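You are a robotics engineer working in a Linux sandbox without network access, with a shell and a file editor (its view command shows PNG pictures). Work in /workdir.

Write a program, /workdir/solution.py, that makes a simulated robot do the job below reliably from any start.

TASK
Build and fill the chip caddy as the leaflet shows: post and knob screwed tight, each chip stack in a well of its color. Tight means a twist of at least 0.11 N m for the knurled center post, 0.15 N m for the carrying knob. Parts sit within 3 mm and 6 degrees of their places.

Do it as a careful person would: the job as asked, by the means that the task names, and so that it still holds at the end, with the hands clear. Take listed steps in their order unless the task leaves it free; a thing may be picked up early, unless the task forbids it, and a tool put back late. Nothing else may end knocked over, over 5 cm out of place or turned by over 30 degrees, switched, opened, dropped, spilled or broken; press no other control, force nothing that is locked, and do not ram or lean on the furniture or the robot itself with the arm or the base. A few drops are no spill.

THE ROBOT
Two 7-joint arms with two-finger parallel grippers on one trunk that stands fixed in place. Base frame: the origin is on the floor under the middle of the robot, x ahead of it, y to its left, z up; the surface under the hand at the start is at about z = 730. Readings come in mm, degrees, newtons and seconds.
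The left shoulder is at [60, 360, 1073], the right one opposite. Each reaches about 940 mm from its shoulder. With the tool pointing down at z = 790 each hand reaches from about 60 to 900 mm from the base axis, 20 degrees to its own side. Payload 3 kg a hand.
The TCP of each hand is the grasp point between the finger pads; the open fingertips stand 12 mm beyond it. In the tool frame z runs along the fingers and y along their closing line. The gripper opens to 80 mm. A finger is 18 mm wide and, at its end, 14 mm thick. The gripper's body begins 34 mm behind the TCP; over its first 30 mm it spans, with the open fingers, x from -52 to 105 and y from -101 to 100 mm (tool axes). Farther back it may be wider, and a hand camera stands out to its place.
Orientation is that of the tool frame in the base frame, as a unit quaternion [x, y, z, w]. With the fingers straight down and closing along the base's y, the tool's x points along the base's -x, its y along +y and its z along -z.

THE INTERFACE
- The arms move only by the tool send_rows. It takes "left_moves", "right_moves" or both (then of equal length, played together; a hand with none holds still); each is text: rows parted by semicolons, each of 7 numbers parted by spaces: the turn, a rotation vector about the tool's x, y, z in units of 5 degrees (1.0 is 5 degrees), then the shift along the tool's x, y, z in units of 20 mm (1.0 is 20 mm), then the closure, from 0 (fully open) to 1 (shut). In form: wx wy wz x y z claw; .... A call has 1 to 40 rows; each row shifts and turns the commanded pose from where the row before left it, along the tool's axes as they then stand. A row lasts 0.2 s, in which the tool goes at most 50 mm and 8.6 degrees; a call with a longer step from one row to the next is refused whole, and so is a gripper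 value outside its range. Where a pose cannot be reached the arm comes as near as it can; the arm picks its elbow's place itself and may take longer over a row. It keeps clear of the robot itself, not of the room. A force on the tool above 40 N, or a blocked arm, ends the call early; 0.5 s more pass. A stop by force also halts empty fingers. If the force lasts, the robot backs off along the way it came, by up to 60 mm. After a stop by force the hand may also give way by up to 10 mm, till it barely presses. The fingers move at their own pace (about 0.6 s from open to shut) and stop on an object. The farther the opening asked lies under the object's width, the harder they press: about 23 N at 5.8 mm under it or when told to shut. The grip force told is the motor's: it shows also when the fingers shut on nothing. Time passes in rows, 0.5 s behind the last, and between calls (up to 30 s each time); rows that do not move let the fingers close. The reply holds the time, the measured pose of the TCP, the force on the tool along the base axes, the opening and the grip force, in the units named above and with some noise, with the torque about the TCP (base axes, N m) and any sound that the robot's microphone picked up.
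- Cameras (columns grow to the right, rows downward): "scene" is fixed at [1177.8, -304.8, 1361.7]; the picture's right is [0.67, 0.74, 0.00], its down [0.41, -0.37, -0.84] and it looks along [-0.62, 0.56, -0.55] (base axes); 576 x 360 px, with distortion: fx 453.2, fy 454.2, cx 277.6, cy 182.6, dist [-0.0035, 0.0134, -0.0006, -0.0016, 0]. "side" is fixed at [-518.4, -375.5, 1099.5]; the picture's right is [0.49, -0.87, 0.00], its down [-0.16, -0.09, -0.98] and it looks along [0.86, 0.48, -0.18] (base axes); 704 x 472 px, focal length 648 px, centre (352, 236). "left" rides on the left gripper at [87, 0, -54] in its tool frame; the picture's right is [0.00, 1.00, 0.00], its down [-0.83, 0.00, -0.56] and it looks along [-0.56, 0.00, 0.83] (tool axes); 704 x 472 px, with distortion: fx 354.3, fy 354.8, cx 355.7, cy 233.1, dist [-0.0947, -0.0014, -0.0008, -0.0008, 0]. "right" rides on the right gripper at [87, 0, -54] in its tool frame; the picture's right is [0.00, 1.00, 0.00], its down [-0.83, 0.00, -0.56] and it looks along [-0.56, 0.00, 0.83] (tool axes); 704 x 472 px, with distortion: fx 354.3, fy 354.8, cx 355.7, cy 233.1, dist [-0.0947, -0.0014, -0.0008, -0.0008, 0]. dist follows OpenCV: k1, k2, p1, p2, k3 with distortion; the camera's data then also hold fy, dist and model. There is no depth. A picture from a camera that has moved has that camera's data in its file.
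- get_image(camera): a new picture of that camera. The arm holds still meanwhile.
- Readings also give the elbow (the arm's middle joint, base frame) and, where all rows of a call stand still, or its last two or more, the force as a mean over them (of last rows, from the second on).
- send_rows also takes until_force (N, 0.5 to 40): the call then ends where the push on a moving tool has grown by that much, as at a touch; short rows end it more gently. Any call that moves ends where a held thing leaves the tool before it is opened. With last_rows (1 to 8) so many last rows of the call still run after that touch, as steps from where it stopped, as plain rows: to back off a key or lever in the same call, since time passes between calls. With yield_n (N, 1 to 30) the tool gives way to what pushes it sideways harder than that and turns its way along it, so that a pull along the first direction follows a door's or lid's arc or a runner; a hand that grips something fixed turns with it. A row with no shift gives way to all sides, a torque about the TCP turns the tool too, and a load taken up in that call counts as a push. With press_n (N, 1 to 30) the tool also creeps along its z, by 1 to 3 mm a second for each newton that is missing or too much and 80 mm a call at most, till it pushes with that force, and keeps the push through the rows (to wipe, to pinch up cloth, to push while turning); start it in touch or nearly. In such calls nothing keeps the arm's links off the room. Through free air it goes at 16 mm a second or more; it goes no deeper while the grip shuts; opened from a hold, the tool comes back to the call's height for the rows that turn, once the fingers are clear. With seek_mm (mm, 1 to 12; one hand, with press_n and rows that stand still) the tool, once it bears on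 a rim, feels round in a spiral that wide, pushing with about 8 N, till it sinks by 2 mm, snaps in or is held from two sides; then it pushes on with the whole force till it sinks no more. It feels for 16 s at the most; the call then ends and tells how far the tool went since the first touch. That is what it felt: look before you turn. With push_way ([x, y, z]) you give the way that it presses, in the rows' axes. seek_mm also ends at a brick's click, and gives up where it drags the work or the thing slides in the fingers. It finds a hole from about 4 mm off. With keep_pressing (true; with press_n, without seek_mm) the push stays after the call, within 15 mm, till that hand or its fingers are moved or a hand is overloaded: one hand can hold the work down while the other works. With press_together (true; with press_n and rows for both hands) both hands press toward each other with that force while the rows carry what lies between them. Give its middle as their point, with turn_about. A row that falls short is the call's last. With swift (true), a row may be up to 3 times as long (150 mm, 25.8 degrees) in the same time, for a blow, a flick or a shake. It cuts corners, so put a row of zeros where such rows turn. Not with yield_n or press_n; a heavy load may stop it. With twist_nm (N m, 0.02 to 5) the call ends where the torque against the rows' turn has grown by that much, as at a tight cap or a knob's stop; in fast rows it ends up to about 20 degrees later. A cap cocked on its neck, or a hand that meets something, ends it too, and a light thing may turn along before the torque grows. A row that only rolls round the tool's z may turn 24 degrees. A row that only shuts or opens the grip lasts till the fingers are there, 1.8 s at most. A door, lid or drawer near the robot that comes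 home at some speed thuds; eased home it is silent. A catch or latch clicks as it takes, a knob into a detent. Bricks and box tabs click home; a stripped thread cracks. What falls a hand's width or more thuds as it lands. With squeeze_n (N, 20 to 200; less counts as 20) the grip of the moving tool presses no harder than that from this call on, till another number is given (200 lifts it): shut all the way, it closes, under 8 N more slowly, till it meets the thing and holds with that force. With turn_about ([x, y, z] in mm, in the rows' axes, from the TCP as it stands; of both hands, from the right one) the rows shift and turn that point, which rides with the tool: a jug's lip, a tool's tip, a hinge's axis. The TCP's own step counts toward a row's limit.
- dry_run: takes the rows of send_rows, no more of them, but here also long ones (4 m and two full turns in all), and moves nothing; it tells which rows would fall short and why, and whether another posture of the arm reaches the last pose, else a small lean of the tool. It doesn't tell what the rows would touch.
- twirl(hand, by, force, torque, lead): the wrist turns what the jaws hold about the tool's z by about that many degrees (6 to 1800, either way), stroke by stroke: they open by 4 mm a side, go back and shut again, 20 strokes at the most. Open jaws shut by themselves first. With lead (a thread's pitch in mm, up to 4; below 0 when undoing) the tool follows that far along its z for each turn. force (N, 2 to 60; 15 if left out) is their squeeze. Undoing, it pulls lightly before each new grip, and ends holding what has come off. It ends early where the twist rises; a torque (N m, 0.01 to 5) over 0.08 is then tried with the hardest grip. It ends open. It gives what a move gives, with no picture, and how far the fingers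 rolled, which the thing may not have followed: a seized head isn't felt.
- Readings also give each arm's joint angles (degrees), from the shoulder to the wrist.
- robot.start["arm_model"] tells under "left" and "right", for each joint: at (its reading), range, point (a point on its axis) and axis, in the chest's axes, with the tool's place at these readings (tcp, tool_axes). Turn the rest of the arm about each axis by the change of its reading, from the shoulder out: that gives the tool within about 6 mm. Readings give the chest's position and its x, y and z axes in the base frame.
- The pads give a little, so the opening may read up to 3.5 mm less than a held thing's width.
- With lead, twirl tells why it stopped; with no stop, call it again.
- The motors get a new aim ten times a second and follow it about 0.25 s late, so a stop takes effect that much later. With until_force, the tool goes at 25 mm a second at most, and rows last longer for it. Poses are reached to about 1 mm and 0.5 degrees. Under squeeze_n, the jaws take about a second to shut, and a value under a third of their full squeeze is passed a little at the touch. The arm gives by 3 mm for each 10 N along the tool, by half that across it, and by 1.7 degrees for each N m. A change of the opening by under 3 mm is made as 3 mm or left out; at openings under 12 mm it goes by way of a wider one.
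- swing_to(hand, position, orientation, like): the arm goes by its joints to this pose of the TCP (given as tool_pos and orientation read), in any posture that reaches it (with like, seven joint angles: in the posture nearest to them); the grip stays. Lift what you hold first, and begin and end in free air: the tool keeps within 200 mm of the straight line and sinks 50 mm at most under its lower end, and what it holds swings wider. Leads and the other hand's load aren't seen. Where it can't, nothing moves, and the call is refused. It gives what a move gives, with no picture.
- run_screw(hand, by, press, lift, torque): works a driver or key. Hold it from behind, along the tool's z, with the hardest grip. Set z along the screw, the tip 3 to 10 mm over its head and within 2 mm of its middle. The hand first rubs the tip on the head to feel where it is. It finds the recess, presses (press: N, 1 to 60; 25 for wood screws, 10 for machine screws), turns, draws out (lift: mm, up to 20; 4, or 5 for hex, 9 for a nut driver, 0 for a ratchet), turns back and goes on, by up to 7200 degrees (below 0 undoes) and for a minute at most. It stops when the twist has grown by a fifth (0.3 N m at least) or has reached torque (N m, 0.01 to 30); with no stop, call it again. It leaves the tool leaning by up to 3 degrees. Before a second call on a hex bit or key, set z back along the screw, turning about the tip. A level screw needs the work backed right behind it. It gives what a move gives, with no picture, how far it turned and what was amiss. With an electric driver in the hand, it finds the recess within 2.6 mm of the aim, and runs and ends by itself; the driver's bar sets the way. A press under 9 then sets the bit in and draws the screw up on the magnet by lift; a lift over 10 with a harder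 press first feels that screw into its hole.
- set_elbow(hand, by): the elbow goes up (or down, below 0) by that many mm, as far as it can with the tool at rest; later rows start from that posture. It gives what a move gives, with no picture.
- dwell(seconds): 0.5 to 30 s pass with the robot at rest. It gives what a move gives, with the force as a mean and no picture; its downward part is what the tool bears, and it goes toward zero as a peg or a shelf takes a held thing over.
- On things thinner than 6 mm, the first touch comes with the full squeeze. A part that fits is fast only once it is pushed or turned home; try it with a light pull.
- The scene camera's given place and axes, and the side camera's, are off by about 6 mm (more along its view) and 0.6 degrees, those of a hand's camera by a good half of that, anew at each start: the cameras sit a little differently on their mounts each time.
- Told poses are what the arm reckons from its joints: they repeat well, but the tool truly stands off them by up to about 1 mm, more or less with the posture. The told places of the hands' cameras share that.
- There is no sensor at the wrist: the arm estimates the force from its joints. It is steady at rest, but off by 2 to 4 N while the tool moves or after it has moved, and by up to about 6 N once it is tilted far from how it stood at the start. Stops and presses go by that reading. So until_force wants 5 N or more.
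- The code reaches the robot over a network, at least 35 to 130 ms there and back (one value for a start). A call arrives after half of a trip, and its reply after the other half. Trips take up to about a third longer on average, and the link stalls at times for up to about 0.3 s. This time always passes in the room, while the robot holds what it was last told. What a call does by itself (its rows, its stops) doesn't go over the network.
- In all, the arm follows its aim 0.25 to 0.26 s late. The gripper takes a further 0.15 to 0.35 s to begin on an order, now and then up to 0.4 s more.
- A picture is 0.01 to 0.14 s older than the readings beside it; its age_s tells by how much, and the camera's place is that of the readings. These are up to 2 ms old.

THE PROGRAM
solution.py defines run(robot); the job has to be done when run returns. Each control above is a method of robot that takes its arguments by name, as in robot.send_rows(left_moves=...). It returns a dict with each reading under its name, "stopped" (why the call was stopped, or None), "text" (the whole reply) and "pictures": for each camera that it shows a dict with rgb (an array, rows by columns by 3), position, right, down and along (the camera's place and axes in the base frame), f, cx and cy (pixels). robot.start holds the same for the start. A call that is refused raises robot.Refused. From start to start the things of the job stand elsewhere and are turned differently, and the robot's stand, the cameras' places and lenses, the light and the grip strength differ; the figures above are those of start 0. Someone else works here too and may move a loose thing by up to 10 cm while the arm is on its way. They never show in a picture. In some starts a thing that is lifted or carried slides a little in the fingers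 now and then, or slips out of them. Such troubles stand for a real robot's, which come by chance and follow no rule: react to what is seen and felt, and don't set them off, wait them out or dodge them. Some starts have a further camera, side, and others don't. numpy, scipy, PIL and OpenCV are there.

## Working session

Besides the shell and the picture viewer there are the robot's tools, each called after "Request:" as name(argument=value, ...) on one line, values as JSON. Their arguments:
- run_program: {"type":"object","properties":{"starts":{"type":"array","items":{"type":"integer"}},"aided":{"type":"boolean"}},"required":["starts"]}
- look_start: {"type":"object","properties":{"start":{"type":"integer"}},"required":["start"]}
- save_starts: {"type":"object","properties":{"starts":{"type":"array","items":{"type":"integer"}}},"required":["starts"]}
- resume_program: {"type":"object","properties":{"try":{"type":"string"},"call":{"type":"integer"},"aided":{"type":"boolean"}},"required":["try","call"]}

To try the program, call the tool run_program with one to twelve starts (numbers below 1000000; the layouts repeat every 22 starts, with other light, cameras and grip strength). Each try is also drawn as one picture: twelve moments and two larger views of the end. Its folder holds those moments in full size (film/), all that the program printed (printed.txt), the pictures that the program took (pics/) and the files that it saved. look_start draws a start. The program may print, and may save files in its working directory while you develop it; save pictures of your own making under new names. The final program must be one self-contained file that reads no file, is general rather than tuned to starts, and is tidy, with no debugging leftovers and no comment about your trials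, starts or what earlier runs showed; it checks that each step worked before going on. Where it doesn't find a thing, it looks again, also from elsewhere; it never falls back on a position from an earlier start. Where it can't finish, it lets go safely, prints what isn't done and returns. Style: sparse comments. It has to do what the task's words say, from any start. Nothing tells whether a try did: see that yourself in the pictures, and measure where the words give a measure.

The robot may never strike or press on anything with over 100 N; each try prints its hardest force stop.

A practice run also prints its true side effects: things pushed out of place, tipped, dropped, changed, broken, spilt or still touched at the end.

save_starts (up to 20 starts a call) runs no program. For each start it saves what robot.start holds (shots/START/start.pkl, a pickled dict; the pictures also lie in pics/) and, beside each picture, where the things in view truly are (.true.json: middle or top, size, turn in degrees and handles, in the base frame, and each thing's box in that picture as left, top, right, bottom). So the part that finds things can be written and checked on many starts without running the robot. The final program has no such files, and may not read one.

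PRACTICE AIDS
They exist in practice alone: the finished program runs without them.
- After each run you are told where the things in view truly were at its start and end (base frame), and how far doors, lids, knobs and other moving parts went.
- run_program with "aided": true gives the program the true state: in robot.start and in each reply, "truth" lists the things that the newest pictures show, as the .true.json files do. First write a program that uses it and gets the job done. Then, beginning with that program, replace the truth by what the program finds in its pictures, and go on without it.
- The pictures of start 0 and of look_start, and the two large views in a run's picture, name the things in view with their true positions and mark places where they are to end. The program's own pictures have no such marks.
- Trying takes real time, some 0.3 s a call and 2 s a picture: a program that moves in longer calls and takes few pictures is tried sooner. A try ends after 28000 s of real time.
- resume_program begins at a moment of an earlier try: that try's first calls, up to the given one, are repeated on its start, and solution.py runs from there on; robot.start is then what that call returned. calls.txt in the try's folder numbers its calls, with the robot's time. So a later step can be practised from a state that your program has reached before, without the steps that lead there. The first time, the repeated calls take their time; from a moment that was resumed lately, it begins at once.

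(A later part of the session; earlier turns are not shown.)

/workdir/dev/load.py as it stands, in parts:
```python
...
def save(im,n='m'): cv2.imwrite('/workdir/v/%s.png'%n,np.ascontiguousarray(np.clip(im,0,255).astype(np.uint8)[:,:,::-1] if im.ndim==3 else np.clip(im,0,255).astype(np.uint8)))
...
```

Request:
run_program(starts=[218,219,220,224,237,239])

```text
start 218: the program ran to its end; ended at 1203 s after 698 calls; force stops 0; side effects: none; picture: runs/058_start218/film.png
truly, at the start (base frame, mm): caddy base middle [588.0, 305.0, 755.0], turned 0.0 degrees; brass pillar middle [653.0, 79.0, 764.0], turned -18.0 degrees; brass pillar middle [619.0, 82.0, 764.0], turned -11.0 degrees; brass pillar middle [679.0, 132.0, 764.0], turned -42.0 degrees; brass pillar middle [507.0, 56.0, 755.0], turned -108.0 degrees; guide plate middle [370.0, 177.0, 751.0], turned 0.0 degrees; white chip stack middle [747.0, 0.0, 749.0], turned -179.0 degrees; red chip stack middle [751.0, 393.0, 780.0], turned 47.0 degrees; green chip stack middle [824.0, 177.0, 780.0], turned 94.0 degrees; blue chip stack middle [751.0, 249.0, 780.0], turned 141.0 degrees; white chip stack middle [751.0, 177.0, 780.0], turned -172.0 degrees; red chip stack middle [824.0, 249.0, 780.0], turned -125.0 degrees; green chip stack middle [818.0, 326.0, 780.0], turned -109.0 degrees; blue chip stack middle [847.0, 403.0, 780.0], turned -29.0 degrees; purple card deck middle [313.0, 370.0, 783.0], turned 0.0 degrees; purple card deck middle [411.0, 370.0, 783.0], turned 0.0 degrees
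truly, at the end (base frame, mm): caddy base middle [593.0, 303.0, 755.0], turned 3.0 degrees; brass pillar middle [634.0, 217.0, 778.0], turned 58.0 degrees; brass pillar middle [678.0, 344.0, 778.0], turned -12.0 degrees; brass pillar middle [552.0, 389.0, 778.0], turned -149.0 degrees; brass pillar middle [508.0, 261.0, 778.0], turned 11.0 degrees; guide plate middle [593.0, 303.0, 808.0], turned -177.0 degrees; white chip stack middle [516.0, 298.0, 792.0], turned -45.0 degrees; red chip stack middle [542.0, 245.0, 792.0], turned 16.0 degrees; green chip stack middle [598.0, 224.0, 792.0], turned -146.0 degrees; blue chip stack middle [535.0, 354.0, 792.0], turned -114.0 degrees; white chip stack middle [671.0, 308.0, 792.0], turned -172.0 degrees; red chip stack middle [645.0, 361.0, 792.0], turned -125.0 degrees; green chip stack middle [589.0, 381.0, 792.0], turned -64.0 degrees; blue chip stack middle [652.0, 251.0, 792.0], turned -89.0 degrees; purple card deck middle [594.0, 274.0, 795.0], turned 2.0 degrees; purple card deck middle [592.0, 333.0, 795.0], turned -177.0 degrees
The post is tight at 0.23 N m.
The knob is tight at 0.32 N m.

start 219: the program ran to its end; ended at 1487 s after 849 calls; force stops 0; side effects: none; picture: runs/058_start219/film.png
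truly, at the start (base frame, mm): caddy base middle [588.0, 205.0, 755.0], turned 0.0 degrees; brass pillar middle [567.0, -29.0, 764.0], turned -140.0 degrees; brass pillar middle [736.0, -26.0, 764.0], turned -67.0 degrees; brass pillar middle [684.0, 32.0, 764.0], turned 1.0 degrees; brass pillar middle [597.0, -22.0, 746.0], turned -56.0 degrees; guide plate middle [370.0, 77.0, 751.0], turned 0.0 degrees; white chip stack middle [824.0, 221.0, 780.0], turned 0.0 degrees; red chip stack middle [795.0, 279.0, 780.0], turned 87.0 degrees; green chip stack middle [848.0, 81.0, 780.0], turned 77.0 degrees; blue chip stack middle [751.0, 149.0, 780.0], turned 141.0 degrees; white chip stack middle [789.0, -106.0, 749.0], turned -172.0 degrees; red chip stack middle [824.0, 149.0, 780.0], turned -125.0 degrees; green chip stack middle [751.0, 221.0, 780.0], turned -78.0 degrees; blue chip stack middle [930.0, 308.0, 749.0], turned 82.0 degrees; purple card deck middle [313.0, 270.0, 783.0], turned 0.0 degrees; purple card deck middle [411.0, 270.0, 783.0], turned 0.0 degrees
truly, at the end (base frame, mm): caddy base middle [588.0, 203.0, 755.0], turned -2.0 degrees; brass pillar middle [554.0, 291.0, 778.0], turned -140.0 degrees; brass pillar middle [677.0, 237.0, 778.0], turned -52.0 degrees; brass pillar middle [623.0, 114.0, 778.0], turned 75.0 degrees; brass pillar middle [500.0, 168.0, 778.0], turned 114.0 degrees; guide plate middle [589.0, 202.0, 808.0], turned 179.0 degrees; white chip stack middle [666.0, 201.0, 792.0], turned 102.0 degrees; red chip stack middle [644.0, 256.0, 792.0], turned -170.0 degrees; green chip stack middle [587.0, 124.0, 792.0], turned -148.0 degrees; blue chip stack middle [536.0, 259.0, 792.0], turned -171.0 degrees; white chip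 stack middle [511.0, 205.0, 792.0], turned 60.0 degrees; red chip stack middle [532.0, 150.0, 792.0], turned -65.0 degrees; green chip stack middle [591.0, 280.0, 792.0], turned -108.0 degrees; blue chip stack middle [643.0, 146.0, 792.0], turned -11.0 degrees; purple card deck middle [589.0, 173.0, 795.0], turned -1.0 degrees; purple card deck middle [590.0, 232.0, 795.0], turned 179.0 degrees
Setback: the post slipped out of the hand.
The post is tight at 0.18 N m.
Setback: the hand met something on its way to the blue stack.
Setback: the blue stack slipped out of the hand.
The knob is tight at 0.27 N m.

start 220: the program ran to its end; ended at 1086 s after 610 calls; force stops 0; side effects: none; picture: runs/058_start220/film.png
truly, at the start (base frame, mm): caddy base middle [588.0, 255.0, 755.0], turned 0.0 degrees; brass pillar middle [779.0, 6.0, 755.0], turned 14.0 degrees; brass pillar middle [650.0, 22.0, 764.0], turned 4.0 degrees; brass pillar middle [740.0, 20.0, 764.0], turned -178.0 degrees; brass pillar middle [743.0, 82.0, 764.0], turned 49.0 degrees; guide plate middle [370.0, 127.0, 751.0], turned 0.0 degrees; white chip stack middle [852.0, 267.0, 780.0], turned -54.0 degrees; red chip stack middle [751.0, 343.0, 780.0], turned 47.0 degrees; green chip stack middle [855.0, 96.0, 780.0], turned 84.0 degrees; blue chip stack middle [751.0, 199.0, 780.0], turned 141.0 degrees; white chip stack middle [751.0, 127.0, 780.0], turned -172.0 degrees; red chip stack middle [824.0, 199.0, 780.0], turned -125.0 degrees; green chip stack middle [751.0, 271.0, 780.0], turned -78.0 degrees; blue chip stack middle [857.0, 367.0, 780.0], turned -3.0 degrees; purple card deck middle [295.0, 358.0, 783.0], turned 157.0 degrees; purple card deck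 middle [411.0, 320.0, 783.0], turned 0.0 degrees
truly, at the end (base frame, mm): caddy base middle [588.0, 255.0, 755.0], turned 5.0 degrees; brass pillar middle [632.0, 171.0, 778.0], turned 118.0 degrees; brass pillar middle [544.0, 339.0, 778.0], turned 94.0 degrees; brass pillar middle [672.0, 299.0, 778.0], turned -133.0 degrees; brass pillar middle [504.0, 211.0, 778.0], turned 79.0 degrees; guide plate middle [588.0, 255.0, 808.0], turned 5.0 degrees; white chip stack middle [511.0, 248.0, 792.0], turned 65.0 degrees; red chip stack middle [638.0, 315.0, 792.0], turned 151.0 degrees; green chip stack middle [581.0, 332.0, 792.0], turned -36.0 degrees; blue chip stack middle [648.0, 206.0, 792.0], turned -144.0 degrees; white chip stack middle [666.0, 262.0, 792.0], turned -157.0 degrees; red chip stack middle [539.0, 196.0, 792.0], turned -66.0 degrees; green chip stack middle [595.0, 177.0, 792.0], turned -108.0 degrees; blue chip stack middle [529.0, 305.0, 792.0], turned 57.0 degrees; purple card deck middle [591.0, 225.0, 795.0], turned -175.0 degrees; purple card deck middle [586.0, 285.0, 795.0], turned 5.0 degrees
The post is tight at 0.30 N m.
The knob is tight at 0.38 N m.

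start 224: the program ran to its end; ended at 1005 s after 545 calls; force stops 0; side effects: cc handle on the floor; picture: runs/058_start224/film.png
truly, at the start (base frame, mm): caddy base middle [583.0, 196.0, 755.0], turned 0.0 degrees; brass pillar middle [545.0, -42.0, 764.0], turned -65.0 degrees; brass pillar middle [691.0, -59.0, 739.0], turned 80.0 degrees; brass pillar middle [863.0, -1.0, 755.0], turned -57.0 degrees; brass pillar middle [581.0, 24.0, 764.0], turned -101.0 degrees; guide plate middle [366.0, 66.0, 751.0], turned 0.0 degrees; white chip stack middle [819.0, 214.0, 780.0], turned 0.0 degrees; red chip stack middle [745.0, 285.0, 780.0], turned 47.0 degrees; green chip stack middle [796.0, 56.0, 780.0], turned -41.0 degrees; blue chip stack middle [746.0, 141.0, 780.0], turned 141.0 degrees; white chip stack middle [746.0, -6.0, 780.0], turned -176.0 degrees; red chip stack middle [917.0, 132.0, 750.0], turned 85.0 degrees; green chip stack middle [746.0, 213.0, 780.0], turned -78.0 degrees; blue chip stack middle [828.0, 304.0, 780.0], turned 128.0 degrees; purple card deck middle [307.0, 258.0, 783.0], turned 0.0 degrees; purple card deck middle [405.0, 259.0, 783.0], turned 0.0 degrees
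truly, at the end (base frame, mm): caddy base middle [584.0, 194.0, 755.0], turned 1.0 degrees; brass pillar middle [671.0, 232.0, 778.0], turned -34.0 degrees; brass pillar middle [691.0, -60.0, 739.0], turned 80.0 degrees; brass pillar middle [496.0, 157.0, 778.0], turned 61.0 degrees; brass pillar middle [546.0, 281.0, 778.0], turned -87.0 degrees; guide plate middle [366.0, 66.0, 751.0], turned 0.0 degrees; white chip stack middle [819.0, 214.0, 780.0], turned 0.0 degrees; red chip stack middle [745.0, 285.0, 780.0], turned 47.0 degrees; green chip stack middle [644.0, 49.0, 780.0], turned 4.0 degrees; blue chip stack middle [747.0, 141.0, 780.0], turned 141.0 degrees; white chip stack middle [524.0, 48.0, 780.0], turned 169.0 degrees; red chip stack middle [917.0, 132.0, 750.0], turned 85.0 degrees; green chip stack middle [746.0, 213.0, 780.0], turned -78.0 degrees; blue chip stack middle [828.0, 304.0, 780.0], turned 128.0 degrees; purple card deck middle [308.0, 258.0, 783.0], turned 0.0 degrees; purple card deck middle [406.0, 259.0, 783.0], turned 0.0 degrees
The post is tight at 0.19 N m.
Setback: the knob is no longer where it was.
Setback: the pillar slipped out of the hand.
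Setback: there is no way to bring the pillar to its place.
Setback: there is no way to bring the pillar to its place.
Setback: there is no way to bring the pillar to its place.
Setback: there is no way to bring the pillar to its place.
Setback: there is no way to bring the pillar to its place.
Not done: pillar, pillar, pillar, pillar
Not done: plate
Not done: deck, deck
Not done: white stack, red stack, white stack, red stack
Not done: green stack, blue stack, green stack, blue stack
Not done: knob

start 237: the program ran to its end; ended at 1094 s after 589 calls; force stops 0; side effects: none; picture: runs/058_start237/film.png
truly, at the start (base frame, mm): caddy base middle [588.0, 255.0, 755.0], turned 0.0 degrees; brass pillar middle [733.0, 46.0, 764.0], turned -22.0 degrees; brass pillar middle [504.0, 86.0, 764.0], turned -1.0 degrees; brass pillar middle [654.0, 28.0, 764.0], turned -72.0 degrees; brass pillar middle [688.0, -15.0, 737.0], turned -46.0 degrees; guide plate middle [370.0, 127.0, 751.0], turned 0.0 degrees; white chip stack middle [824.0, 271.0, 780.0], turned 0.0 degrees; red chip stack middle [751.0, 343.0, 780.0], turned 47.0 degrees; green chip stack middle [824.0, 127.0, 780.0], turned 94.0 degrees; blue chip stack middle [751.0, 199.0, 780.0], turned 141.0 degrees; white chip stack middle [751.0, 127.0, 780.0], turned -172.0 degrees; red chip stack middle [824.0, 199.0, 780.0], turned -125.0 degrees; green chip stack middle [751.0, 271.0, 780.0], turned -78.0 degrees; blue chip stack middle [927.0, 376.0, 749.0], turned -88.0 degrees; purple card deck middle [308.0, 402.0, 745.0], turned -45.0 degrees; purple card deck middle [370.0, 283.0, 783.0], turned 5.0 degrees
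truly, at the end (base frame, mm): caddy base middle [587.0, 256.0, 755.0], turned 1.0 degrees; brass pillar middle [550.0, 343.0, 778.0], turned 23.0 degrees; brass pillar middle [625.0, 169.0, 778.0], turned -1.0 degrees; brass pillar middle [675.0, 294.0, 778.0], turned -73.0 degrees; brass pillar middle [500.0, 218.0, 778.0], turned -145.0 degrees; guide plate middle [588.0, 256.0, 808.0], turned 1.0 degrees; white chip stack middle [510.0, 256.0, 792.0], turned -121.0 degrees; red chip stack middle [642.0, 313.0, 792.0], turned 152.0 degrees; green chip stack middle [587.0, 334.0, 792.0], turned 71.0 degrees; blue chip stack middle [532.0, 310.0, 792.0], turned 125.0 degrees; white chip stack middle [666.0, 258.0, 792.0], turned -172.0 degrees; red chip stack middle [534.0, 200.0, 792.0], turned -65.0 degrees; green chip stack middle [590.0, 178.0, 792.0], turned -108.0 degrees; blue chip stack middle [645.0, 202.0, 792.0], turned 135.0 degrees; purple card deck middle [587.0, 228.0, 795.0], turned -179.0 degrees; purple card deck middle [586.0, 286.0, 795.0], turned -179.0 degrees
The post is tight at 0.37 N m.
The knob is tight at 0.33 N m.

start 239: the program ran to its end; ended at 1446 s after 764 calls; force stops 0; side effects: none; picture: runs/058_start239/film.png
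truly, at the start (base frame, mm): caddy base middle [588.0, 205.0, 755.0], turned 0.0 degrees; brass pillar middle [553.0, -21.0, 764.0], turned -104.0 degrees; brass pillar middle [606.0, 37.0, 764.0], turned 24.0 degrees; brass pillar middle [835.0, 196.0, 764.0], turned -92.0 degrees; brass pillar middle [699.0, -67.0, 737.0], turned -13.0 degrees; guide plate middle [370.0, 77.0, 751.0], turned 0.0 degrees; white chip stack middle [842.0, 251.0, 780.0], turned 124.0 degrees; red chip stack middle [767.0, 309.0, 780.0], turned 6.0 degrees; green chip stack middle [839.0, 87.0, 780.0], turned -174.0 degrees; blue chip stack middle [635.0, -102.0, 749.0], turned 8.0 degrees; white chip stack middle [751.0, 77.0, 780.0], turned -172.0 degrees; red chip stack middle [824.0, 149.0, 780.0], turned -125.0 degrees; green chip stack middle [751.0, 221.0, 780.0], turned -78.0 degrees; blue chip stack middle [836.0, 321.0, 780.0], turned -100.0 degrees; purple card deck middle [319.0, 348.0, 745.0], turned -66.0 degrees; purple card deck middle [288.0, 221.0, 783.0], turned 152.0 degrees
truly, at the end (base frame, mm): caddy base middle [589.0, 206.0, 755.0], turned 4.0 degrees; brass pillar middle [547.0, 291.0, 778.0], turned -89.0 degrees; brass pillar middle [674.0, 247.0, 778.0], turned -81.0 degrees; brass pillar middle [504.0, 164.0, 778.0], turned -137.0 degrees; brass pillar middle [631.0, 120.0, 778.0], turned -29.0 degrees; guide plate middle [589.0, 205.0, 808.0], turned -176.0 degrees; white chip stack middle [511.0, 202.0, 792.0], turned 154.0 degrees; red chip stack middle [640.0, 264.0, 792.0], turned 21.0 degrees; green chip stack middle [583.0, 283.0, 792.0], turned 51.0 degrees; blue chip stack middle [648.0, 155.0, 792.0], turned 165.0 degrees; white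 chip stack middle [668.0, 211.0, 792.0], turned -112.0 degrees; red chip stack middle [537.0, 148.0, 792.0], turned -21.0 degrees; green chip stack middle [594.0, 127.0, 792.0], turned -167.0 degrees; blue chip stack middle [530.0, 257.0, 792.0], turned -85.0 degrees; purple card deck middle [587.0, 235.0, 795.0], turned 3.0 degrees; purple card deck middle [592.0, 176.0, 795.0], turned -177.0 degrees
The post is tight at 0.19 N m.
The knob is tight at 0.36 N m.
```

```bash
cd /workdir/runs/058_start224; ls; cat printed.txt; wc -l calls.txt; ls pics | grep png | wc -l; ls pics | grep png | tr '\n' ' '; head -5 calls.txt | cut -c1-300
```

```text
calls.txt
film
film.png
pics
printed.txt
solution.py
The post is tight at 0.19 N m.
Setback: the knob is no longer where it was.
Setback: the pillar slipped out of the hand.
Setback: there is no way to bring the pillar to its place.
Setback: there is no way to bring the pillar to its place.
Setback: there is no way to bring the pillar to its place.
Setback: there is no way to bring the pillar to its place.
Setback: there is no way to bring the pillar to its place.
Not done: pillar, pillar, pillar, pillar
Not done: plate
Not done: deck, deck
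Not done: white stack, red stack, white stack, red stack
Not done: green stack, blue stack, green stack, blue stack
Not done: knob
545 calls.txt
203
000_left.png 000_right.png 000_scene.png 000_side.png 003_left.png 006_left.png 008_left.png 010_left.png 013_left.png 015_left.png 017_left.png 020_left.png 022_left.png 024_left.png 027_left.png 029_left.png 031_left.png 034_left.png 036_left.png 038_left.png 041_left.png 045_right.png 047_right.png 050_right.png 052_right.png 054_right.png 057_right.png 059_right.png 064_left.png 071_left.png 076_left.png 088_left.png 093_left.png 146_left.png 148_left.png 151_left.png 154_left.png 160_left.png 164_left.png 172_left.png 176_left.png 182_left.png 186_left.png 194_left.png 197_left.png 202_left.png 206_left.png 213_left.png 216_left.png 219_left.png 221_left.png 223_left.png 225_left.png 227_left.png 229_left.png 231_left.png 234_left.png 236_left.png 238_left.png 240_left.png 242_left.png 244_left.png 246_left.png 249_left.png 251_left.png 254_right.png 256_right.png 258_right.png 260_right.png 262_right.png 265_right.png 267_right.png 271_left.png 276_left.png 280_left.png 287_left.png 291_right.png 295_right.png 301_right.png 310_left.png 312_left.png 315_left.png 317_left.png 319_left.png 321_left.png 323_left.png 325_left.png 327_left.png 329_left.png 331_left.png 333_left.png 335_left.png 338_left.png 340_left.png 342_left.png 344_left.png 347_right.png 349_right.png 351_right.png 353_right.png 355_right.png 357_right.png 359_right.png 364_left.png 369_left.png 374_left.png 379_left.png 387_left.png 390_left.png 392_left.png 394_left.png 396_left.png 398_left.png 400_left.png 402_left.png 404_left.png 406_left.png 408_left.png 411_left.png 413_left.png 415_left.png 417_left.png 419_left.png 421_left.png 423_left.png 426_right.png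 428_right.png 430_right.png 432_right.png 434_right.png 436_right.png 439_right.png 442_left.png 444_left.png 447_left.png 449_left.png 451_left.png 453_left.png 455_left.png 457_left.png 459_left.png 461_left.png 463_left.png 465_left.png 467_left.png 469_left.png 471_left.png 473_left.png 476_right.png 478_right.png 481_right.png 483_right.png 485_right.png 487_right.png 489_right.png 493_left.png 495_left.png 497_left.png 499_left.png 501_left.png 503_left.png 505_left.png 507_left.png 509_left.png 511_left.png 513_left.png 515_left.png 517_left.png 519_left.png 521_left.png 523_left.png 525_left.png 529_right.png 531_right.png 533_right.png 535_right.png 537_right.png 539_right.png 541_right.png 545_left.png 547_left.png 549_left.png 551_left.png 553_left.png 555_left.png 557_left.png 559_left.png 561_left.png 563_left.png 565_left.png 567_left.png 569_left.png 571_left.png 573_left.png 575_left.png 577_left.png 580_right.png 582_right.png 584_right.png 587_right.png 589_right.png 591_right.png 593_right.png 1 2.3 s swing_to
2 3.8 s swing_to
3 3.9 s get_image
4 5.2 s swing_to
5 5.3 s get_image
```

View /workdir/runs/058_start224/film.png

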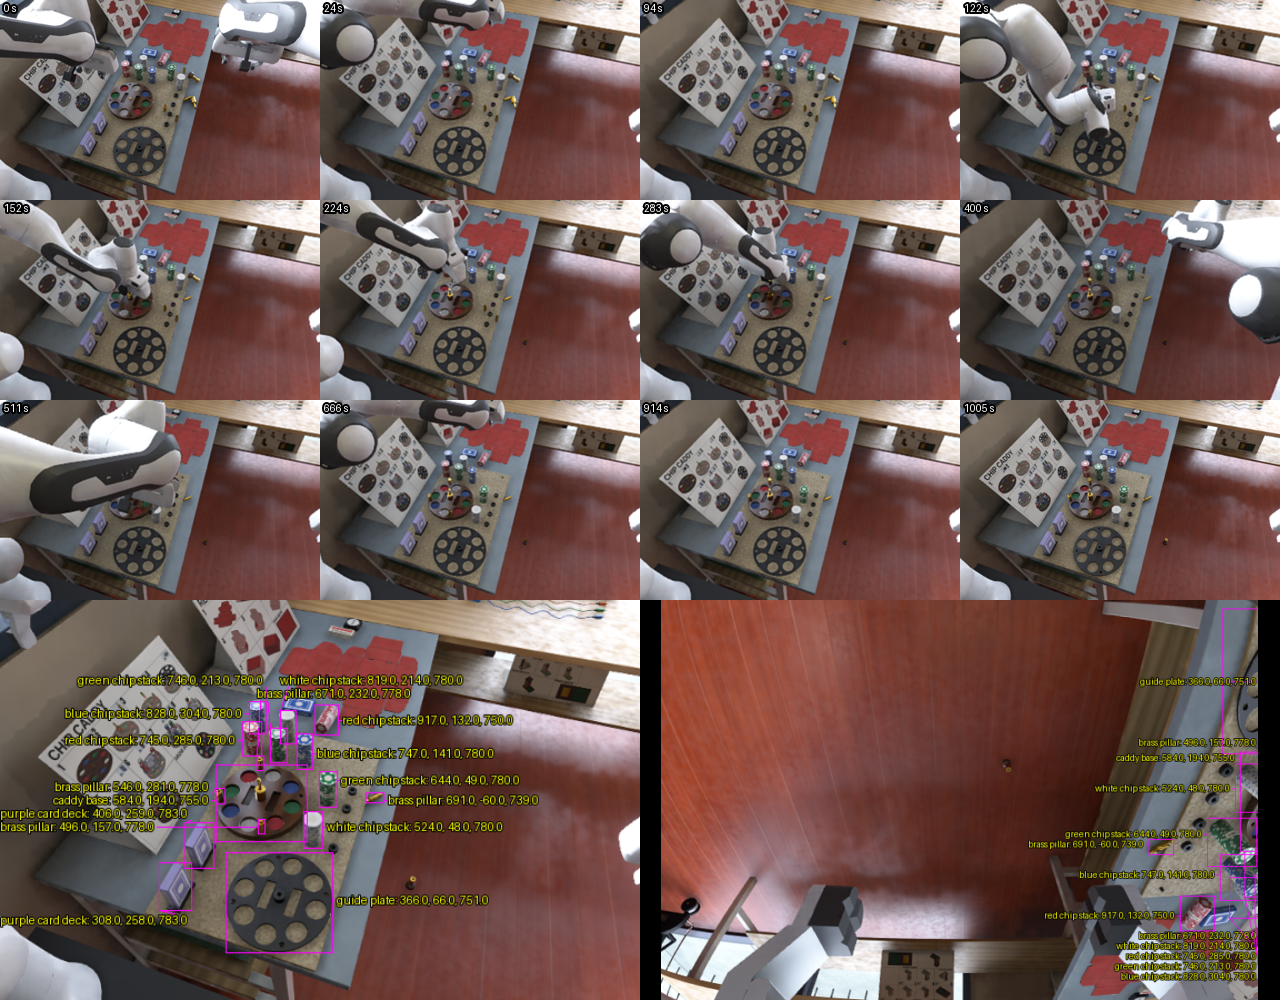

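```bash
cd /workdir; cat src/70_job.py
```

```text
# ---------------------------------------------------------------- the job

# The heights above its seat at which a part can catch on a rim, and below what height it has gone in.
ENTRIES = {POST: ([13], 9.5), PILLAR: ([6], 3.2), PLATE: ([32, 8], 3.5), DECK: ([49.5, 8], 3.5),
           STACK: ([50, 9.5], 3.5), KNOB: ([11.3], 9.9)}
SLIDE = 24  # how far a part may have slid down in the fingers unseen

# Where to feel for a hole: first close by, then farther out.
SEARCHES = [np.r_[0.8 * circle(6), 1.6 * circle(8, 15)], np.r_[1.2 * circle(6, 30), 2.1 * circle(10), 3 * circle(14)]]

# For the screwed parts: the twist in N m, with a margin over what counts as tight, the push in N that goes with it,
# how far above their seats they rest on their threads, and at what height and width they are held to be turned.
Screw = namedtuple("Screw", "twist press rise height width")
SCREWS = {POST: Screw(0.16, 10, 6, 36.5, 23.4), KNOB: Screw(0.2, 6, 8, 53.5, 37.4)}

PARKS = {"left": (330, 360, 1290), "right": (380, -450, 1100)}


class Job:
    def __init__(self, robot):
        readings = dict(robot.start)
        self.left, self.right = self.arms = [Arm(robot, side, readings) for side in ("left", "right")]
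        self.parts, self.tight, self.bumps = [], [], np.zeros((0, 3))
        self.terrain = self.ground = None
        self.setbacks = self.surveys = 0

    @property
    def base(self):
        return self.parts[0]

    @property
    def planner(self):
        return Planner(self.terrain, self.parts, self.arms, self.setbacks)

    def vacancies(self, step):
        return [Part(name, self.base.place @ seat, seat) for name, seat in step
                if not any(part.seat is seat for part in self.parts)]

    def slack(self, step):
        """The parts of this step that are on their threads but not yet tight."""
        return [part for part in self.parts for _, seat in step
                if part.seat is seat and part.shape in SCREWS and part not in self.tight]

    # ------------------------------------------------------------ getting about

    def travel(self, arm, goal, joints=None):
        """Brings the hand to a pose in free air: straight up as far as it can, over everything, and straight down."""
        room = self.terrain and Room(self.terrain, [part for part in self.parts if part is not arm.load])
        if joints is None:
            (joints,), (cost,) = arm.postures(goal[None], room)
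            if not np.isfinite(cost):
                raise Trouble(f"the {arm.side} hand cannot reach that pose")
        if not room and arm.swing(goal, joints, 0):
            return
        step, rising = 14 if arm.load else 24, True
        for attempt in range(4 if room else 0):
            route = Router(arm, room, self.ground, attempt).route(goal, joints, rising)
            if route and route[0].tool[2, 3] > arm.pose[2, 3] + 2 and not arm.gets_to(route[0].tool, step=step):
                rising = False
            elif route and all(arm.swing(*stop) for stop in route[1:]):
                return arm.go(goal, step=step) if route[-1].tool[2, 3] > goal[2, 3] + 1 else None
        raise Refusal(f"there is no clear way for the {arm.side} hand")

    def park(self, arm):
        goal = pose(DOWN, PARKS[arm.side])
        if apart(arm.pose, goal)[0] > 10:
            self.travel(arm, goal)

    def make_room_for(self, arm):
        self.park(self.right if arm is self.left else self.left)

    # ------------------------------------------------------------ looking

    def pictures(self, arm, stations):
        """Pictures from those of the stations (eye, target, heading) that the arm can get to."""
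        views = []
        for station in stations:
            try:
                self.travel(arm, arm.aimed(*station))
            except Trouble:
                continue
            views.append(arm.picture())
        return views

    def glances(self, arm, point, count):
        """Pictures of a point from above, from sides as far apart as the arm allows."""
        outward = unit((point - arm.linkage.shoulder) * (1, 1, 0))
        turns = turn(UP, np.arange(0.0, 360, 30)) @ DOWN
        R = np.concatenate([turn(np.cross(outward, UP), lean) @ turns for lean in (0, 25)])
        tools = pose(R, point - 125 * R[:, :, 2])
        room = Room(self.terrain, self.parts)
        joints, cost = arm.postures(tools, room)
        cost[room.gap(carry(tools, np.concatenate([HAND, finger_points(80)])), 16) < 15] = np.inf
        eyes, views = (tools @ arm.camera)[:, :3, 3], []
        while len(views) < count and np.isfinite(cost.min()):
            k = cost.argmin()
            self.travel(arm, tools[k], joints[k])
            views.append(arm.picture())
            cost += 4 * ramp(np.linalg.norm(eyes - eyes[k], axis=1), 140, 0)
        return views

    def survey(self):
        """Looks over the whole table and brings the places of all parts up to date."""
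        left, right = self.arms
        shift = np.array([(0, 0, 0), (25, -30, -25), (-20, -15, -10)][self.surveys % 3])
        self.surveys += 1
        rows = ((310, (330, 200, 70)), (480, (-20, 100, 220, 340)), (640, (330, 210, 90)))
        self.make_room_for(left)
        left.open_to(80)
        views = self.pictures(left, [(shift + (x, y, 1140), (x + 110, y, 740), X) for x, ys in rows for y in ys]
                              + [(shift + (880, y, 1130), (820, y, 740), -X) for y in (130, 240, 350)])
        self.find_caddy(views)
        centre = self.base.place[:3, 3]
        views += self.pictures(left, [(centre + eye, centre, heading) for eye, heading in (
            ((0, 20, 280), -Y), ((0, 0, 280), X), ((-150, 0, 230), X), ((-40, -150, 230), Y + 0.3 * X))])
        self.calibrate(left, views)

        self.make_room_for(right)
        right.open_to(80)
        more = self.pictures(right, [(centre + eye, centre, heading) for eye, heading in (
            ((-80, -80, 260), X), ((-150, -60, 230), X), ((-40, -170, 230), Y + 0.3 * X))]
            + [(shift + (x, -130, 1080), (x + 110, -50, 740), X) for x in (500, 660)]
            + [(shift + (870, y, 1080), (810, y + 60, 740), -X) for y in (-130, -20)])
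        self.calibrate(right, more)
        self.take_stock(views + more)
        self.terrain = Terrain(views + more, self.ground, self.parts)
        self.terrain.stamp(self.terrain.fixed, self.bumps)

    def find_caddy(self, views):
        """Finds the base, wherever it stands now."""
        if self.parts and self.track_caddy(views, 4):
            return
        level = self.base.place[2, 3] if self.parts else TABLE_HEIGHT + MAT + BASE_HEIGHT
        self.parts = self.parts or [Part("base", np.eye(4), np.eye(4))]
        guide = self.guide
        rough = spot_base(views, level) if guide is self.base else spot_plate(views, level + PLATE_LEVEL)
        if guide.place[:3, 0] @ rough[:3, 0] < 0:
            rough = rough @ pose(turn(UP, 180))
        place, _ = fit(guide.shape, rough, views, [10, 10, 3, 0.01, 0.01, 5], reaches=(8, 5, 3))
        self.set_caddy(place)
        if self.ground and not self.track_caddy(views, 3):
            raise Trouble("the base was not found")

    def calibrate(self, arm, views):
        """Learns from the base's outline how a camera sits on its hand, and from its wells the camera's white."""
        if arm.white is None:
            doubt = 5 if arm is self.left else 1
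            place, quality = fit(BASE, self.base.place, views, [doubt, doubt, doubt / 2, 0.01, 0.01, doubt / 3],
                                 reaches=(6, 4, 3, 2, 1.2, 1, 1), arm=arm)
            if quality < 0.4:
                arm.mount = np.eye(4)
                raise Trouble("the base was not found")
            arm.white = white_of(views, place)
            for view in views:
                view.mask_fingers()
            if arm is self.left:
                self.base.place, self.ground = place, place[2, 3] - BASE_HEIGHT - MAT

    @property
    def guide(self):
        """The part that shows best where the caddy stands."""
        return next((part for part in self.parts if part.shape is PLATE and part.seat is not None), self.base)

    def set_caddy(self, place):
        """Moves the base and all that is on it, so that the guide is at this place."""
        change = place @ np.linalg.inv(self.guide.place)
        for part in self.parts:
            if part.seat is not None:
                part.place = change @ part.place

    def track_caddy(self, views, doubt):
        """Follows small shifts of the caddy; tells whether it was seen."""
        guide = self.guide
        others = [part for part in self.parts if part is not guide and part is not self.base]
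        reaches = [r for r in (12, 9, 6, 4, 2.5) if r <= 1.5 * doubt] + [1.5, 1, 1]
        place, guide.quality = fit(guide.shape, guide.place, views, [doubt, doubt, 0.5, 0.01, 0.01, doubt / 1.5],
                                   others, reaches)
        if guide.quality > 0.4:
            self.set_caddy(place)
        return guide.quality > 0.4

    def is_there(self, part, views, doubt):
        """Fits the part anew, if the views show it near its place."""
        before = part.place
        refine(part, views, self.parts, self.ground, doubt)
        if is_shown(part, views, self.parts):
            return True
        part.place = before
        return False

    def is_seated(self, seat, views):
        """Whether the views show a part of the right kind in this seat."""
        home = self.base.place @ seat.seat
        others = [part for part in self.parts if part.seat is not seat.seat and not part.overlaps(seat)]
        rise = SCREWS[seat.shape].rise if seat.shape in SCREWS and seat not in self.tight else 0
        seat.place, seat.quality = fit(seat.shape, moved(home, 0.7 * rise * UP), views, [1.5, 1.5, 3, 1.5, 1.5, 1.5],
                                       others, (4, 2.5, 1.5, 1, 1))
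        off = seat.centre - carry(home, seat.shape.middle[None])[0]
        return (is_shown(seat, views, others) and seat.offset(home)[1] < 5
                and np.hypot(*off[:2]) < 2.6 and off[2] < rise + (5 if seat.shape in (STACK, DECK) else 2.9))

    def take_stock(self, views):
        """Keeps the parts that are still where they were, and looks for the others."""
        for part in self.parts[1:]:
            if part.seat is None:
                there = not part.dropped and self.is_there(part, views, 3)
            else:
                under_plate = self.guide is not self.base and part.shape in (POST, PILLAR, PLATE)
                there = under_plate or self.is_seated(part, views)
            if not there:
                self.parts.remove(part)
        for step in STEPS:
            self.parts += [seat for seat in self.vacancies(step)
                           if self.missing(seat.name) and self.is_seated(seat, views)]
            if self.vacancies(step):
                break
        if self.missing("plate"):
            plate = Part("plate", spot_plate(views, self.ground + MAT))
            if self.is_there(plate, views, 4):
                self.parts.append(plate)

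        # What is not on the table may have fallen on the plate, or on what stands in it.
        zones = [(TABLE, self.ground)]
        if self.guide is not self.base:
            x, y, z = self.guide.place[:3, 3]
            zones += [(np.add.outer((-150, 150), (x, y)), z + rise) for rise in (-4, 25)]
        for least, (box, ground) in itertools.product((0.56, 0.5, 0.45), zones):
            names = [name for name in KINDS if self.missing(name) and name != "plate"]
            if names:
                finder = Finder(views, box, ground, self.parts, names)
                for name in names:
                    finder.find(name, self.missing(name), least)
        for part in self.parts:
            if part.seat is None:
                refine(part, views, self.parts, self.ground, 1.5)

    def missing(self, name):
        return KINDS[name][2] - sum(part.name == name for part in self.parts)

    def check_surroundings(self, view):
        """Makes sure that the loose parts which the view shows well have not been moved."""
        for part in self.parts:
            if (part.seat is None and part is not view.arm.load and np.linalg.norm(part.centre - view.eye) < 320
                    and sightings(part, [view], self.parts)[0] > 0.7 and colouring(part, [view], self.parts) < 0.15
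                    and fit(part.shape, part.place, [view], [1.5] * 6, set(self.parts) - {part})[1] < 0.5):
                raise Trouble(f"the {part.name} is no longer where it was")

    def track_load(self, view, proof=1.0):
        """Finds how the held part sits between the fingers."""
        arm, part = view.arm, view.arm.load
        part.place = view.tool @ inverse(arm.grasp)
        refine_held(part, view, [other for other in self.parts if other is not part], proof)
        arm.grasp = inverse(part.place) @ view.tool

    # ------------------------------------------------------------ handling

    def reach_for(self, arm, part, tool, joints, opening):
        """Puts the open fingers around a part; tells the tool's pose there, or None if the part has shifted."""
        self.make_room_for(arm)
        self.travel(arm, moved(tool, HOVER * UP), joints)
        arm.open_to(80)
        view, before = arm.picture(), part.place
        if not self.is_there(part, [view], 2.5) and not self.is_there(part, self.glances(arm, part.centre, 3), 5):
            raise Trouble(f"the {part.name} is no longer where it was")
        self.check_surroundings(view)
        if np.any(part.offset(before) > (5, 7)):
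            return None
        tool = part.place @ inverse(before) @ tool
        if np.any(apart(arm.pose, view.tool) > 3):
            self.travel(arm, moved(tool, HOVER * UP), joints)
        arm.claw = 1 - opening / 80
        arm.go(moved(tool, HOVER * UP))
        arm.open_to(opening)
        if arm.feel(moved(tool, -UP), 3.5) > 3.5:
            tips = carry(arm.pose, finger_points(opening))
            self.bumps = np.r_[self.bumps, tips[tips[:, 2] < min(tips[:, 2].min() + 2, self.ground + 25)]]
            raise Trouble(f"the hand met something on its way to the {part.name}")
        return tool

    def take(self, transfer):
        """Picks up the part; tells whether it did."""
        arm, part = transfer.arm, transfer.part
        tool = self.reach_for(arm, part, transfer.pick, transfer.pick_joints, transfer.width + transfer.gape)
        if tool is None:
            return False
        arm.open_to(0)
        if abs(arm.opening - transfer.width) > 4:
            arm.open_to(transfer.width + transfer.gape)
            self.parts.remove(part)
            raise Trouble(f"the fingers did not get hold of the {part.name}")
        arm.load, arm.grasp, arm.origin = part, transfer.grasp @ inverse(tool) @ arm.pose, part.place
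        arm.rise(35, 10)
        self.track_load(arm.picture())
        return True

    def shove(self, nudge):
        """Pushes a part along with the shut fingers."""
        arm, part = nudge.arm, nudge.part
        tool = self.reach_for(arm, part, nudge.tool, nudge.joints, 0)
        if tool is not None:
            arm.feel(moved(tool, nudge.length * nudge.way), 3)
            arm.go(moved(arm.pose, -5 * nudge.way))
            arm.rise(HOVER, 15)
            arm.open_to(80)
            part.place = nudge.target.place
            self.confirm(arm, part, nudge.target)

    def tool_for(self, arm, target):
        """The tool's pose, near its present one, that has the held part at the target."""
        now, goal = arm.pose @ inverse(arm.grasp), target.place
        spin = angle_about(goal[:3, 2], goal[:3, 0], now[:3, 0])
        return goal @ pose(turn(UP, 180 * round(spin / 180) if target.shape in (DECK, PLATE) else spin)) @ arm.grasp

    def put(self, arm, target, tool=None, joints=None):
        """Puts the held part in a seat or on a free spot, or, if it now sits too badly for that, on another spot."""
        part = arm.load
        tries = 0
        for _ in range(4):
            if tool is None:
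                target, tool, joints = self.planner.placing(arm, [target] if target else [])
            seated = target.seat is not None
            self.travel(arm, moved(tool, (seated * ENTRIES[part.shape][0][0] + SLIDE) * UP), joints)
            view, planned = arm.picture(), tool
            self.track_load(view, 0.25 if tries else 1.0)
            if seated:
                if not self.track_caddy([view], 1.5) and not self.track_caddy([view], 8):
                    raise Trouble("the caddy is no longer where it was")
                target.place = self.base.place @ target.seat
            self.check_surroundings(view)
            tool = self.tool_for(arm, target)
            if np.any(apart(tool, planned) > (7, 5)):
                tool = None
            elif self.insert(arm, tool, tries) if seated else arm.touch_down(tool, SLIDE, 3) < SLIDE - 2:
                arm.open_to(arm.opening + RELEASE)
                arm.rise(HOVER, 15)
                arm.open_to(80)
                return self.confirm(arm, part, target)
            elif tries:
                break
            else:
                tries += 1
        raise Trouble(f"the {part.name} did not go into its place")

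    def insert(self, arm, tool, tries):
        """Lowers the held part into its seat; on a rim, tries a little to each side. Tells whether it went in."""
        rims, inside = ENTRIES[arm.load.shape]
        top, unsure = rims[0], tries > 0 or arm.load.shape in SCREWS
        height = SLIDE if unsure else arm.touch_down(tool, top + SLIDE, inside)
        if unsure or height > inside and np.abs(np.subtract(rims, height)).min() > 2:
            # The rim beside the hole tells how far the part has slid along its axis.
            beside = moved(tool, 6 * unit(tool[:3, 1] * (1, 1, 0)))
            tool = moved(tool, (arm.touch_down(beside, top + min(height + 3, SLIDE), 0) - top) * UP)
            height = arm.touch_down(tool, top + 3, inside)
        for offset in SEARCHES[tries]:
            if height > inside:
                height = arm.touch_down(moved(tool, offset), height + 2, inside, height)
        if height > inside:
            arm.rise(top + SLIDE - height)
        return height <= inside

    def confirm(self, arm, part, target):
        """Makes sure that a part that was let go is where it should be."""
        if target.seat is not None:
            part.seat, part.place = target.seat, target.place
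        for look in (lambda: [arm.picture()], lambda: self.glances(arm, part.centre, 3)):
            views = look()
            if target.seat is None:
                if self.is_there(part, views, 4):
                    return
            elif self.track_caddy(views, 2) and self.is_seated(part, views):
                return
        raise Trouble(f"the {part.name} did not stay where it was put")

    def tighten(self, part):
        """Screws down a part that sits on its thread."""
        least, press, _, height, width = SCREWS[part.shape]
        grasps = one_grasp(pose(DOWN, (0, 0, height + PAD_MIDDLE)), width)
        room = Room(self.terrain, [other for other in self.parts if other is not part])
        ways = Access(part, room, self.arms, True, grasps).ways
        arm = min(ways, key=lambda arm: ways[arm][0][0])
        (cost,), (tool,), (joints,) = ways[arm]
        if not np.isfinite(cost):
            raise Trouble(f"there is no room to turn the {part.name}")
        tool = self.reach_for(arm, part, tool, joints, width + GAPE)
        if tool is None:
            return
        tool = pose(along(-UP, tool[:3, 0]), tool[:3, 3])
        if part.shape is POST:
            # The palm has to clear the post's shaft, or it would turn the post back between strokes.
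            arm.feel(moved(tool, -11 * UP), 0)
            tool[2, 3] = arm.pose[2, 3] + 2.5
        twist = arm.screw(tool, (self.base.place @ part.seat)[2, 3] + height + PAD_MIDDLE - 2, least, press)
        arm.rise(HOVER, 15)
        arm.open_to(80)
        if twist < least:
            raise Trouble(f"the {part.name} did not get tight")
        self.tight.append(part)
        views = self.glances(arm, part.centre, 3)
        if not (self.track_caddy(views, 6) and self.is_seated(part, views)):
            self.tight.remove(part)
            raise Trouble(f"the {part.name} is not down on its seat")
        print(f"The {part.name} is tight at {twist:.2f} N m.")

    # ------------------------------------------------------------ the steps

    def advance(self, step):
        """Makes one move toward finishing a step."""
        seats = self.vacancies(step)
        if not seats:
            return self.tighten(self.slack(step)[0])
        parts = [part for part in self.parts if part.seat is None and any(part.name == seat.name for seat in seats)]
        if not parts:
            raise Trouble(f"the {seats[0].name} was not found")
        planner = self.planner
        move = planner.securing() or planner.next_move(parts, seats)
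        if isinstance(move, Nudge):
            self.shove(move)
        elif self.take(move):
            self.put(move.arm, move.target, move.put, move.put_joints)

    def withdraw(self, arm):
        """Puts down what the hand holds, lets go, and lifts the hand clear."""
        with suppress(*FAULTS):
            if arm.load:
                self.put(arm, None)
        with suppress(Trouble):
            if arm.load:
                arm.feel(moved(arm.pose, (self.ground - arm.pose[2, 3]) * UP), 0)
        with suppress(Trouble):
            if arm.pose[2, 3] < TABLE_HEIGHT + 200:
                arm.open_to(min(arm.opening + RELEASE, 80))
                arm.move(moved(arm.pose, min(TABLE_HEIGHT + 200 - arm.pose[2, 3], 90) * UP), 15)
            arm.open_to(80)

    def unfinished(self):
        return [step for step in STEPS if not self.parts or self.vacancies(step) or self.slack(step)]

    def build(self):
        """Works through the steps; after a setback it looks over the table anew."""
        informed, moves, in_a_row = self.terrain is not None, 0, 0
        while self.setbacks < 14 and in_a_row < 5 and moves < 70:
            try:
                if not informed:
                    self.survey()
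                    informed = True
                if not self.unfinished():
                    return
                moves += 1
                self.advance(self.unfinished()[0])
                in_a_row = 0
            except FAULTS as trouble:
                print(f"Setback: {trouble}.")
                informed &= isinstance(trouble, Refusal) and not in_a_row
                in_a_row += 1
                self.setbacks += 1
                for arm in self.arms:
                    self.withdraw(arm)

    def finish(self):
        self.build()
        for arm in self.arms:
            with suppress(*FAULTS):
                self.park(arm)
        for step in self.unfinished():
            print("Not done:", ", ".join(name for name, _ in step))


def run(robot):
    Job(robot).finish()
```

```bash
cd /workdir/runs/058_start224; sed -n 52,100p calls.txt | tr '\n' ';'; python3 - <<'E'
from PIL import Image
ims=['052_right','054_right','064_left','071_left','076_left','088_left']
W,H=704,472
m=Image.new('RGB',(W*2,H*3))
for i,n in enumerate(ims):
    m.paste(Image.open(f'pics/{n}.png'),((i%2)*W,(i//2)*H))
m.save('/workdir/dev/v/m.png')
E
ls film; cd /workdir; cat src/60_plan.py
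```

```text
52 97.5 s swing_to;53 98.5 s send_rows;54 98.6 s get_image;55 100.3 s send_rows;56 104.9 s send_rows;57 106.1 s send_rows;58 107.5 s send_rows;59 107.5 s get_image;60 110.4 s send_rows;61 115.5 s swing_to;62 116.5 s send_rows;63 116.6 s get_image;64 117.6 s send_rows;65 122.0 s send_rows;66 123.2 s send_rows;67 124.0 s send_rows;68 124.8 s send_rows;69 127.1 s send_rows;70 128.6 s send_rows;71 130.2 s send_rows;72 131.8 s send_rows;73 131.8 s get_image;74 132.8 s send_rows;75 135.9 s swing_to;76 136.6 s send_rows;77 136.7 s get_image;78 138.1 s send_rows;79 142.7 s send_rows;80 144.2 s send_rows;81 145.4 s send_rows;82 146.2 s send_rows;83 147.3 s send_rows;84 148.7 s send_rows;85 152.4 s send_rows;86 154.0 s send_rows;87 154.8 s send_rows;88 155.6 s send_rows;89 158.2 s send_rows;90 159.5 s send_rows;91 164.2 s send_rows;92 165.6 s send_rows;93 166.4 s send_rows;94 167.1 s send_rows;95 169.9 s send_rows;96 171.3 s send_rows;97 175.5 s send_rows;98 177.1 s send_rows;99 177.8 s send_rows;100 178.6 s send_rows;00_0s.png
01_24s.png
02_94s.png
03_122s.png
04_152s.png
05_224s.png
06_283s.png
07_400s.png
08_511s.png
09_666s.png
10_914s.png
11_1005s.png
# ---------------------------------------------------------------- room for the hand

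def shell(low, high, step):
    """Points on the faces of a box."""
    points = grid(*[span(a, b, step) for a, b in zip(low, high)])
    return points[((points == low) | (points == high)).any(1)]


# The gripper's body, the box on its back, the camera's bracket and the camera, in the tool frame.
HAND = np.concatenate([shell((-32, -101, -100), (32, 101, -34), 10), shell((-52, -18, -78), (-32, 18, -40), 9),
                       shell((32, -16, -78), (84, 16, -56), 9),
                       carry(pose(turn(Y, -34), (86, 0, -60)), shell((-13, -17, -13), (13, 17, 13), 8))])
HAND = np.concatenate([HAND[(HAND[:, 2] > -80) | (np.abs(HAND[:, 0]) == 32)], grid(span(-32, 32, 4), [0], [-34])])


@lru_cache
def finger_points(opening):
    sections = np.array(FINGER[::-1], float)
    points = []
    for z in span(*sections[[0, -1], 0], 4):
        half, inner, outer = (np.interp(z, sections[:, 0], column) for column in sections.T[1:])
        ring = grid(span(-half, half, 4.5), span(inner, outer, 4.7) + opening / 2, [z])
        points.append(ring[(np.abs(ring[:, 0]) == half) | np.isin(ring[:, 1], ring[[0, -1], 1]) | (z == FINGER[0][0])])
    return np.concatenate([np.concatenate(points) * (1, side, 1) for side in (1, -1)])


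class Room:
    """The terrain with parts on it. Hands and parts come and go straight up and down."""

    def __init__(self, terrain, parts):
        self.terrain = terrain
        heights = np.maximum(terrain.fixed, terrain.heights_of(parts))
        self.widened = {margin: cv2.dilate(heights, disc(margin / terrain.CELL)) for margin in (2, 6, 10, 16)}
        self.widened[44] = cv2.dilate(heights, np.ones((45, 45)))

    def gap(self, points, margin):
        """How far the lowest of each set of points is above what lies within the margin of them."""
        return np.min(points[..., 2] - self.widened[margin][self.terrain.cells(points)], -1)

    def admits(self, links, spare=62):
        """Whether the points along each forearm stay clear of the wall, and so far above all else."""
        return (self.gap(links, 44) > spare) & (links[..., 1].max(-1) < self.terrain.wall - 28)

    def crowding(self, tools, opening, own):
        """The cost of how little room the hand has at each pose, beside a part of the given heights."""
        terrain, fingers = self.terrain, finger_points(opening)
        points = carry(tools.astype(np.float32), np.concatenate([fingers, HAND]).astype(np.float32))
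        cells, z = np.ravel_multi_index(terrain.cells(points), terrain.SIZE), points[..., 2]

        def gaps(which, margins):
            return {margin: np.min(z[:, which] - self.widened[margin].take(cells[:, which]), 1) for margin in margins}

        finger, hand = gaps(np.s_[:len(fingers)], (2, 6, 10)), gaps(np.s_[len(fingers):], (6, 10, 16))
        cost = (2 * (finger[6] < 0) + 0.6 * (finger[10] < 0) + 1.5 * (hand[10] < 8) + 0.4 * (hand[16] < 14)
                + np.max(terrain.litter.take(cells) * (z < terrain.level.take(cells) + 11), 1))
        return np.where((finger[2] < 0) | (hand[6] < 4) | (np.min(z - own.take(cells), 1) < 1.5), np.inf, cost)
```

View /workdir/dev/v/m.png

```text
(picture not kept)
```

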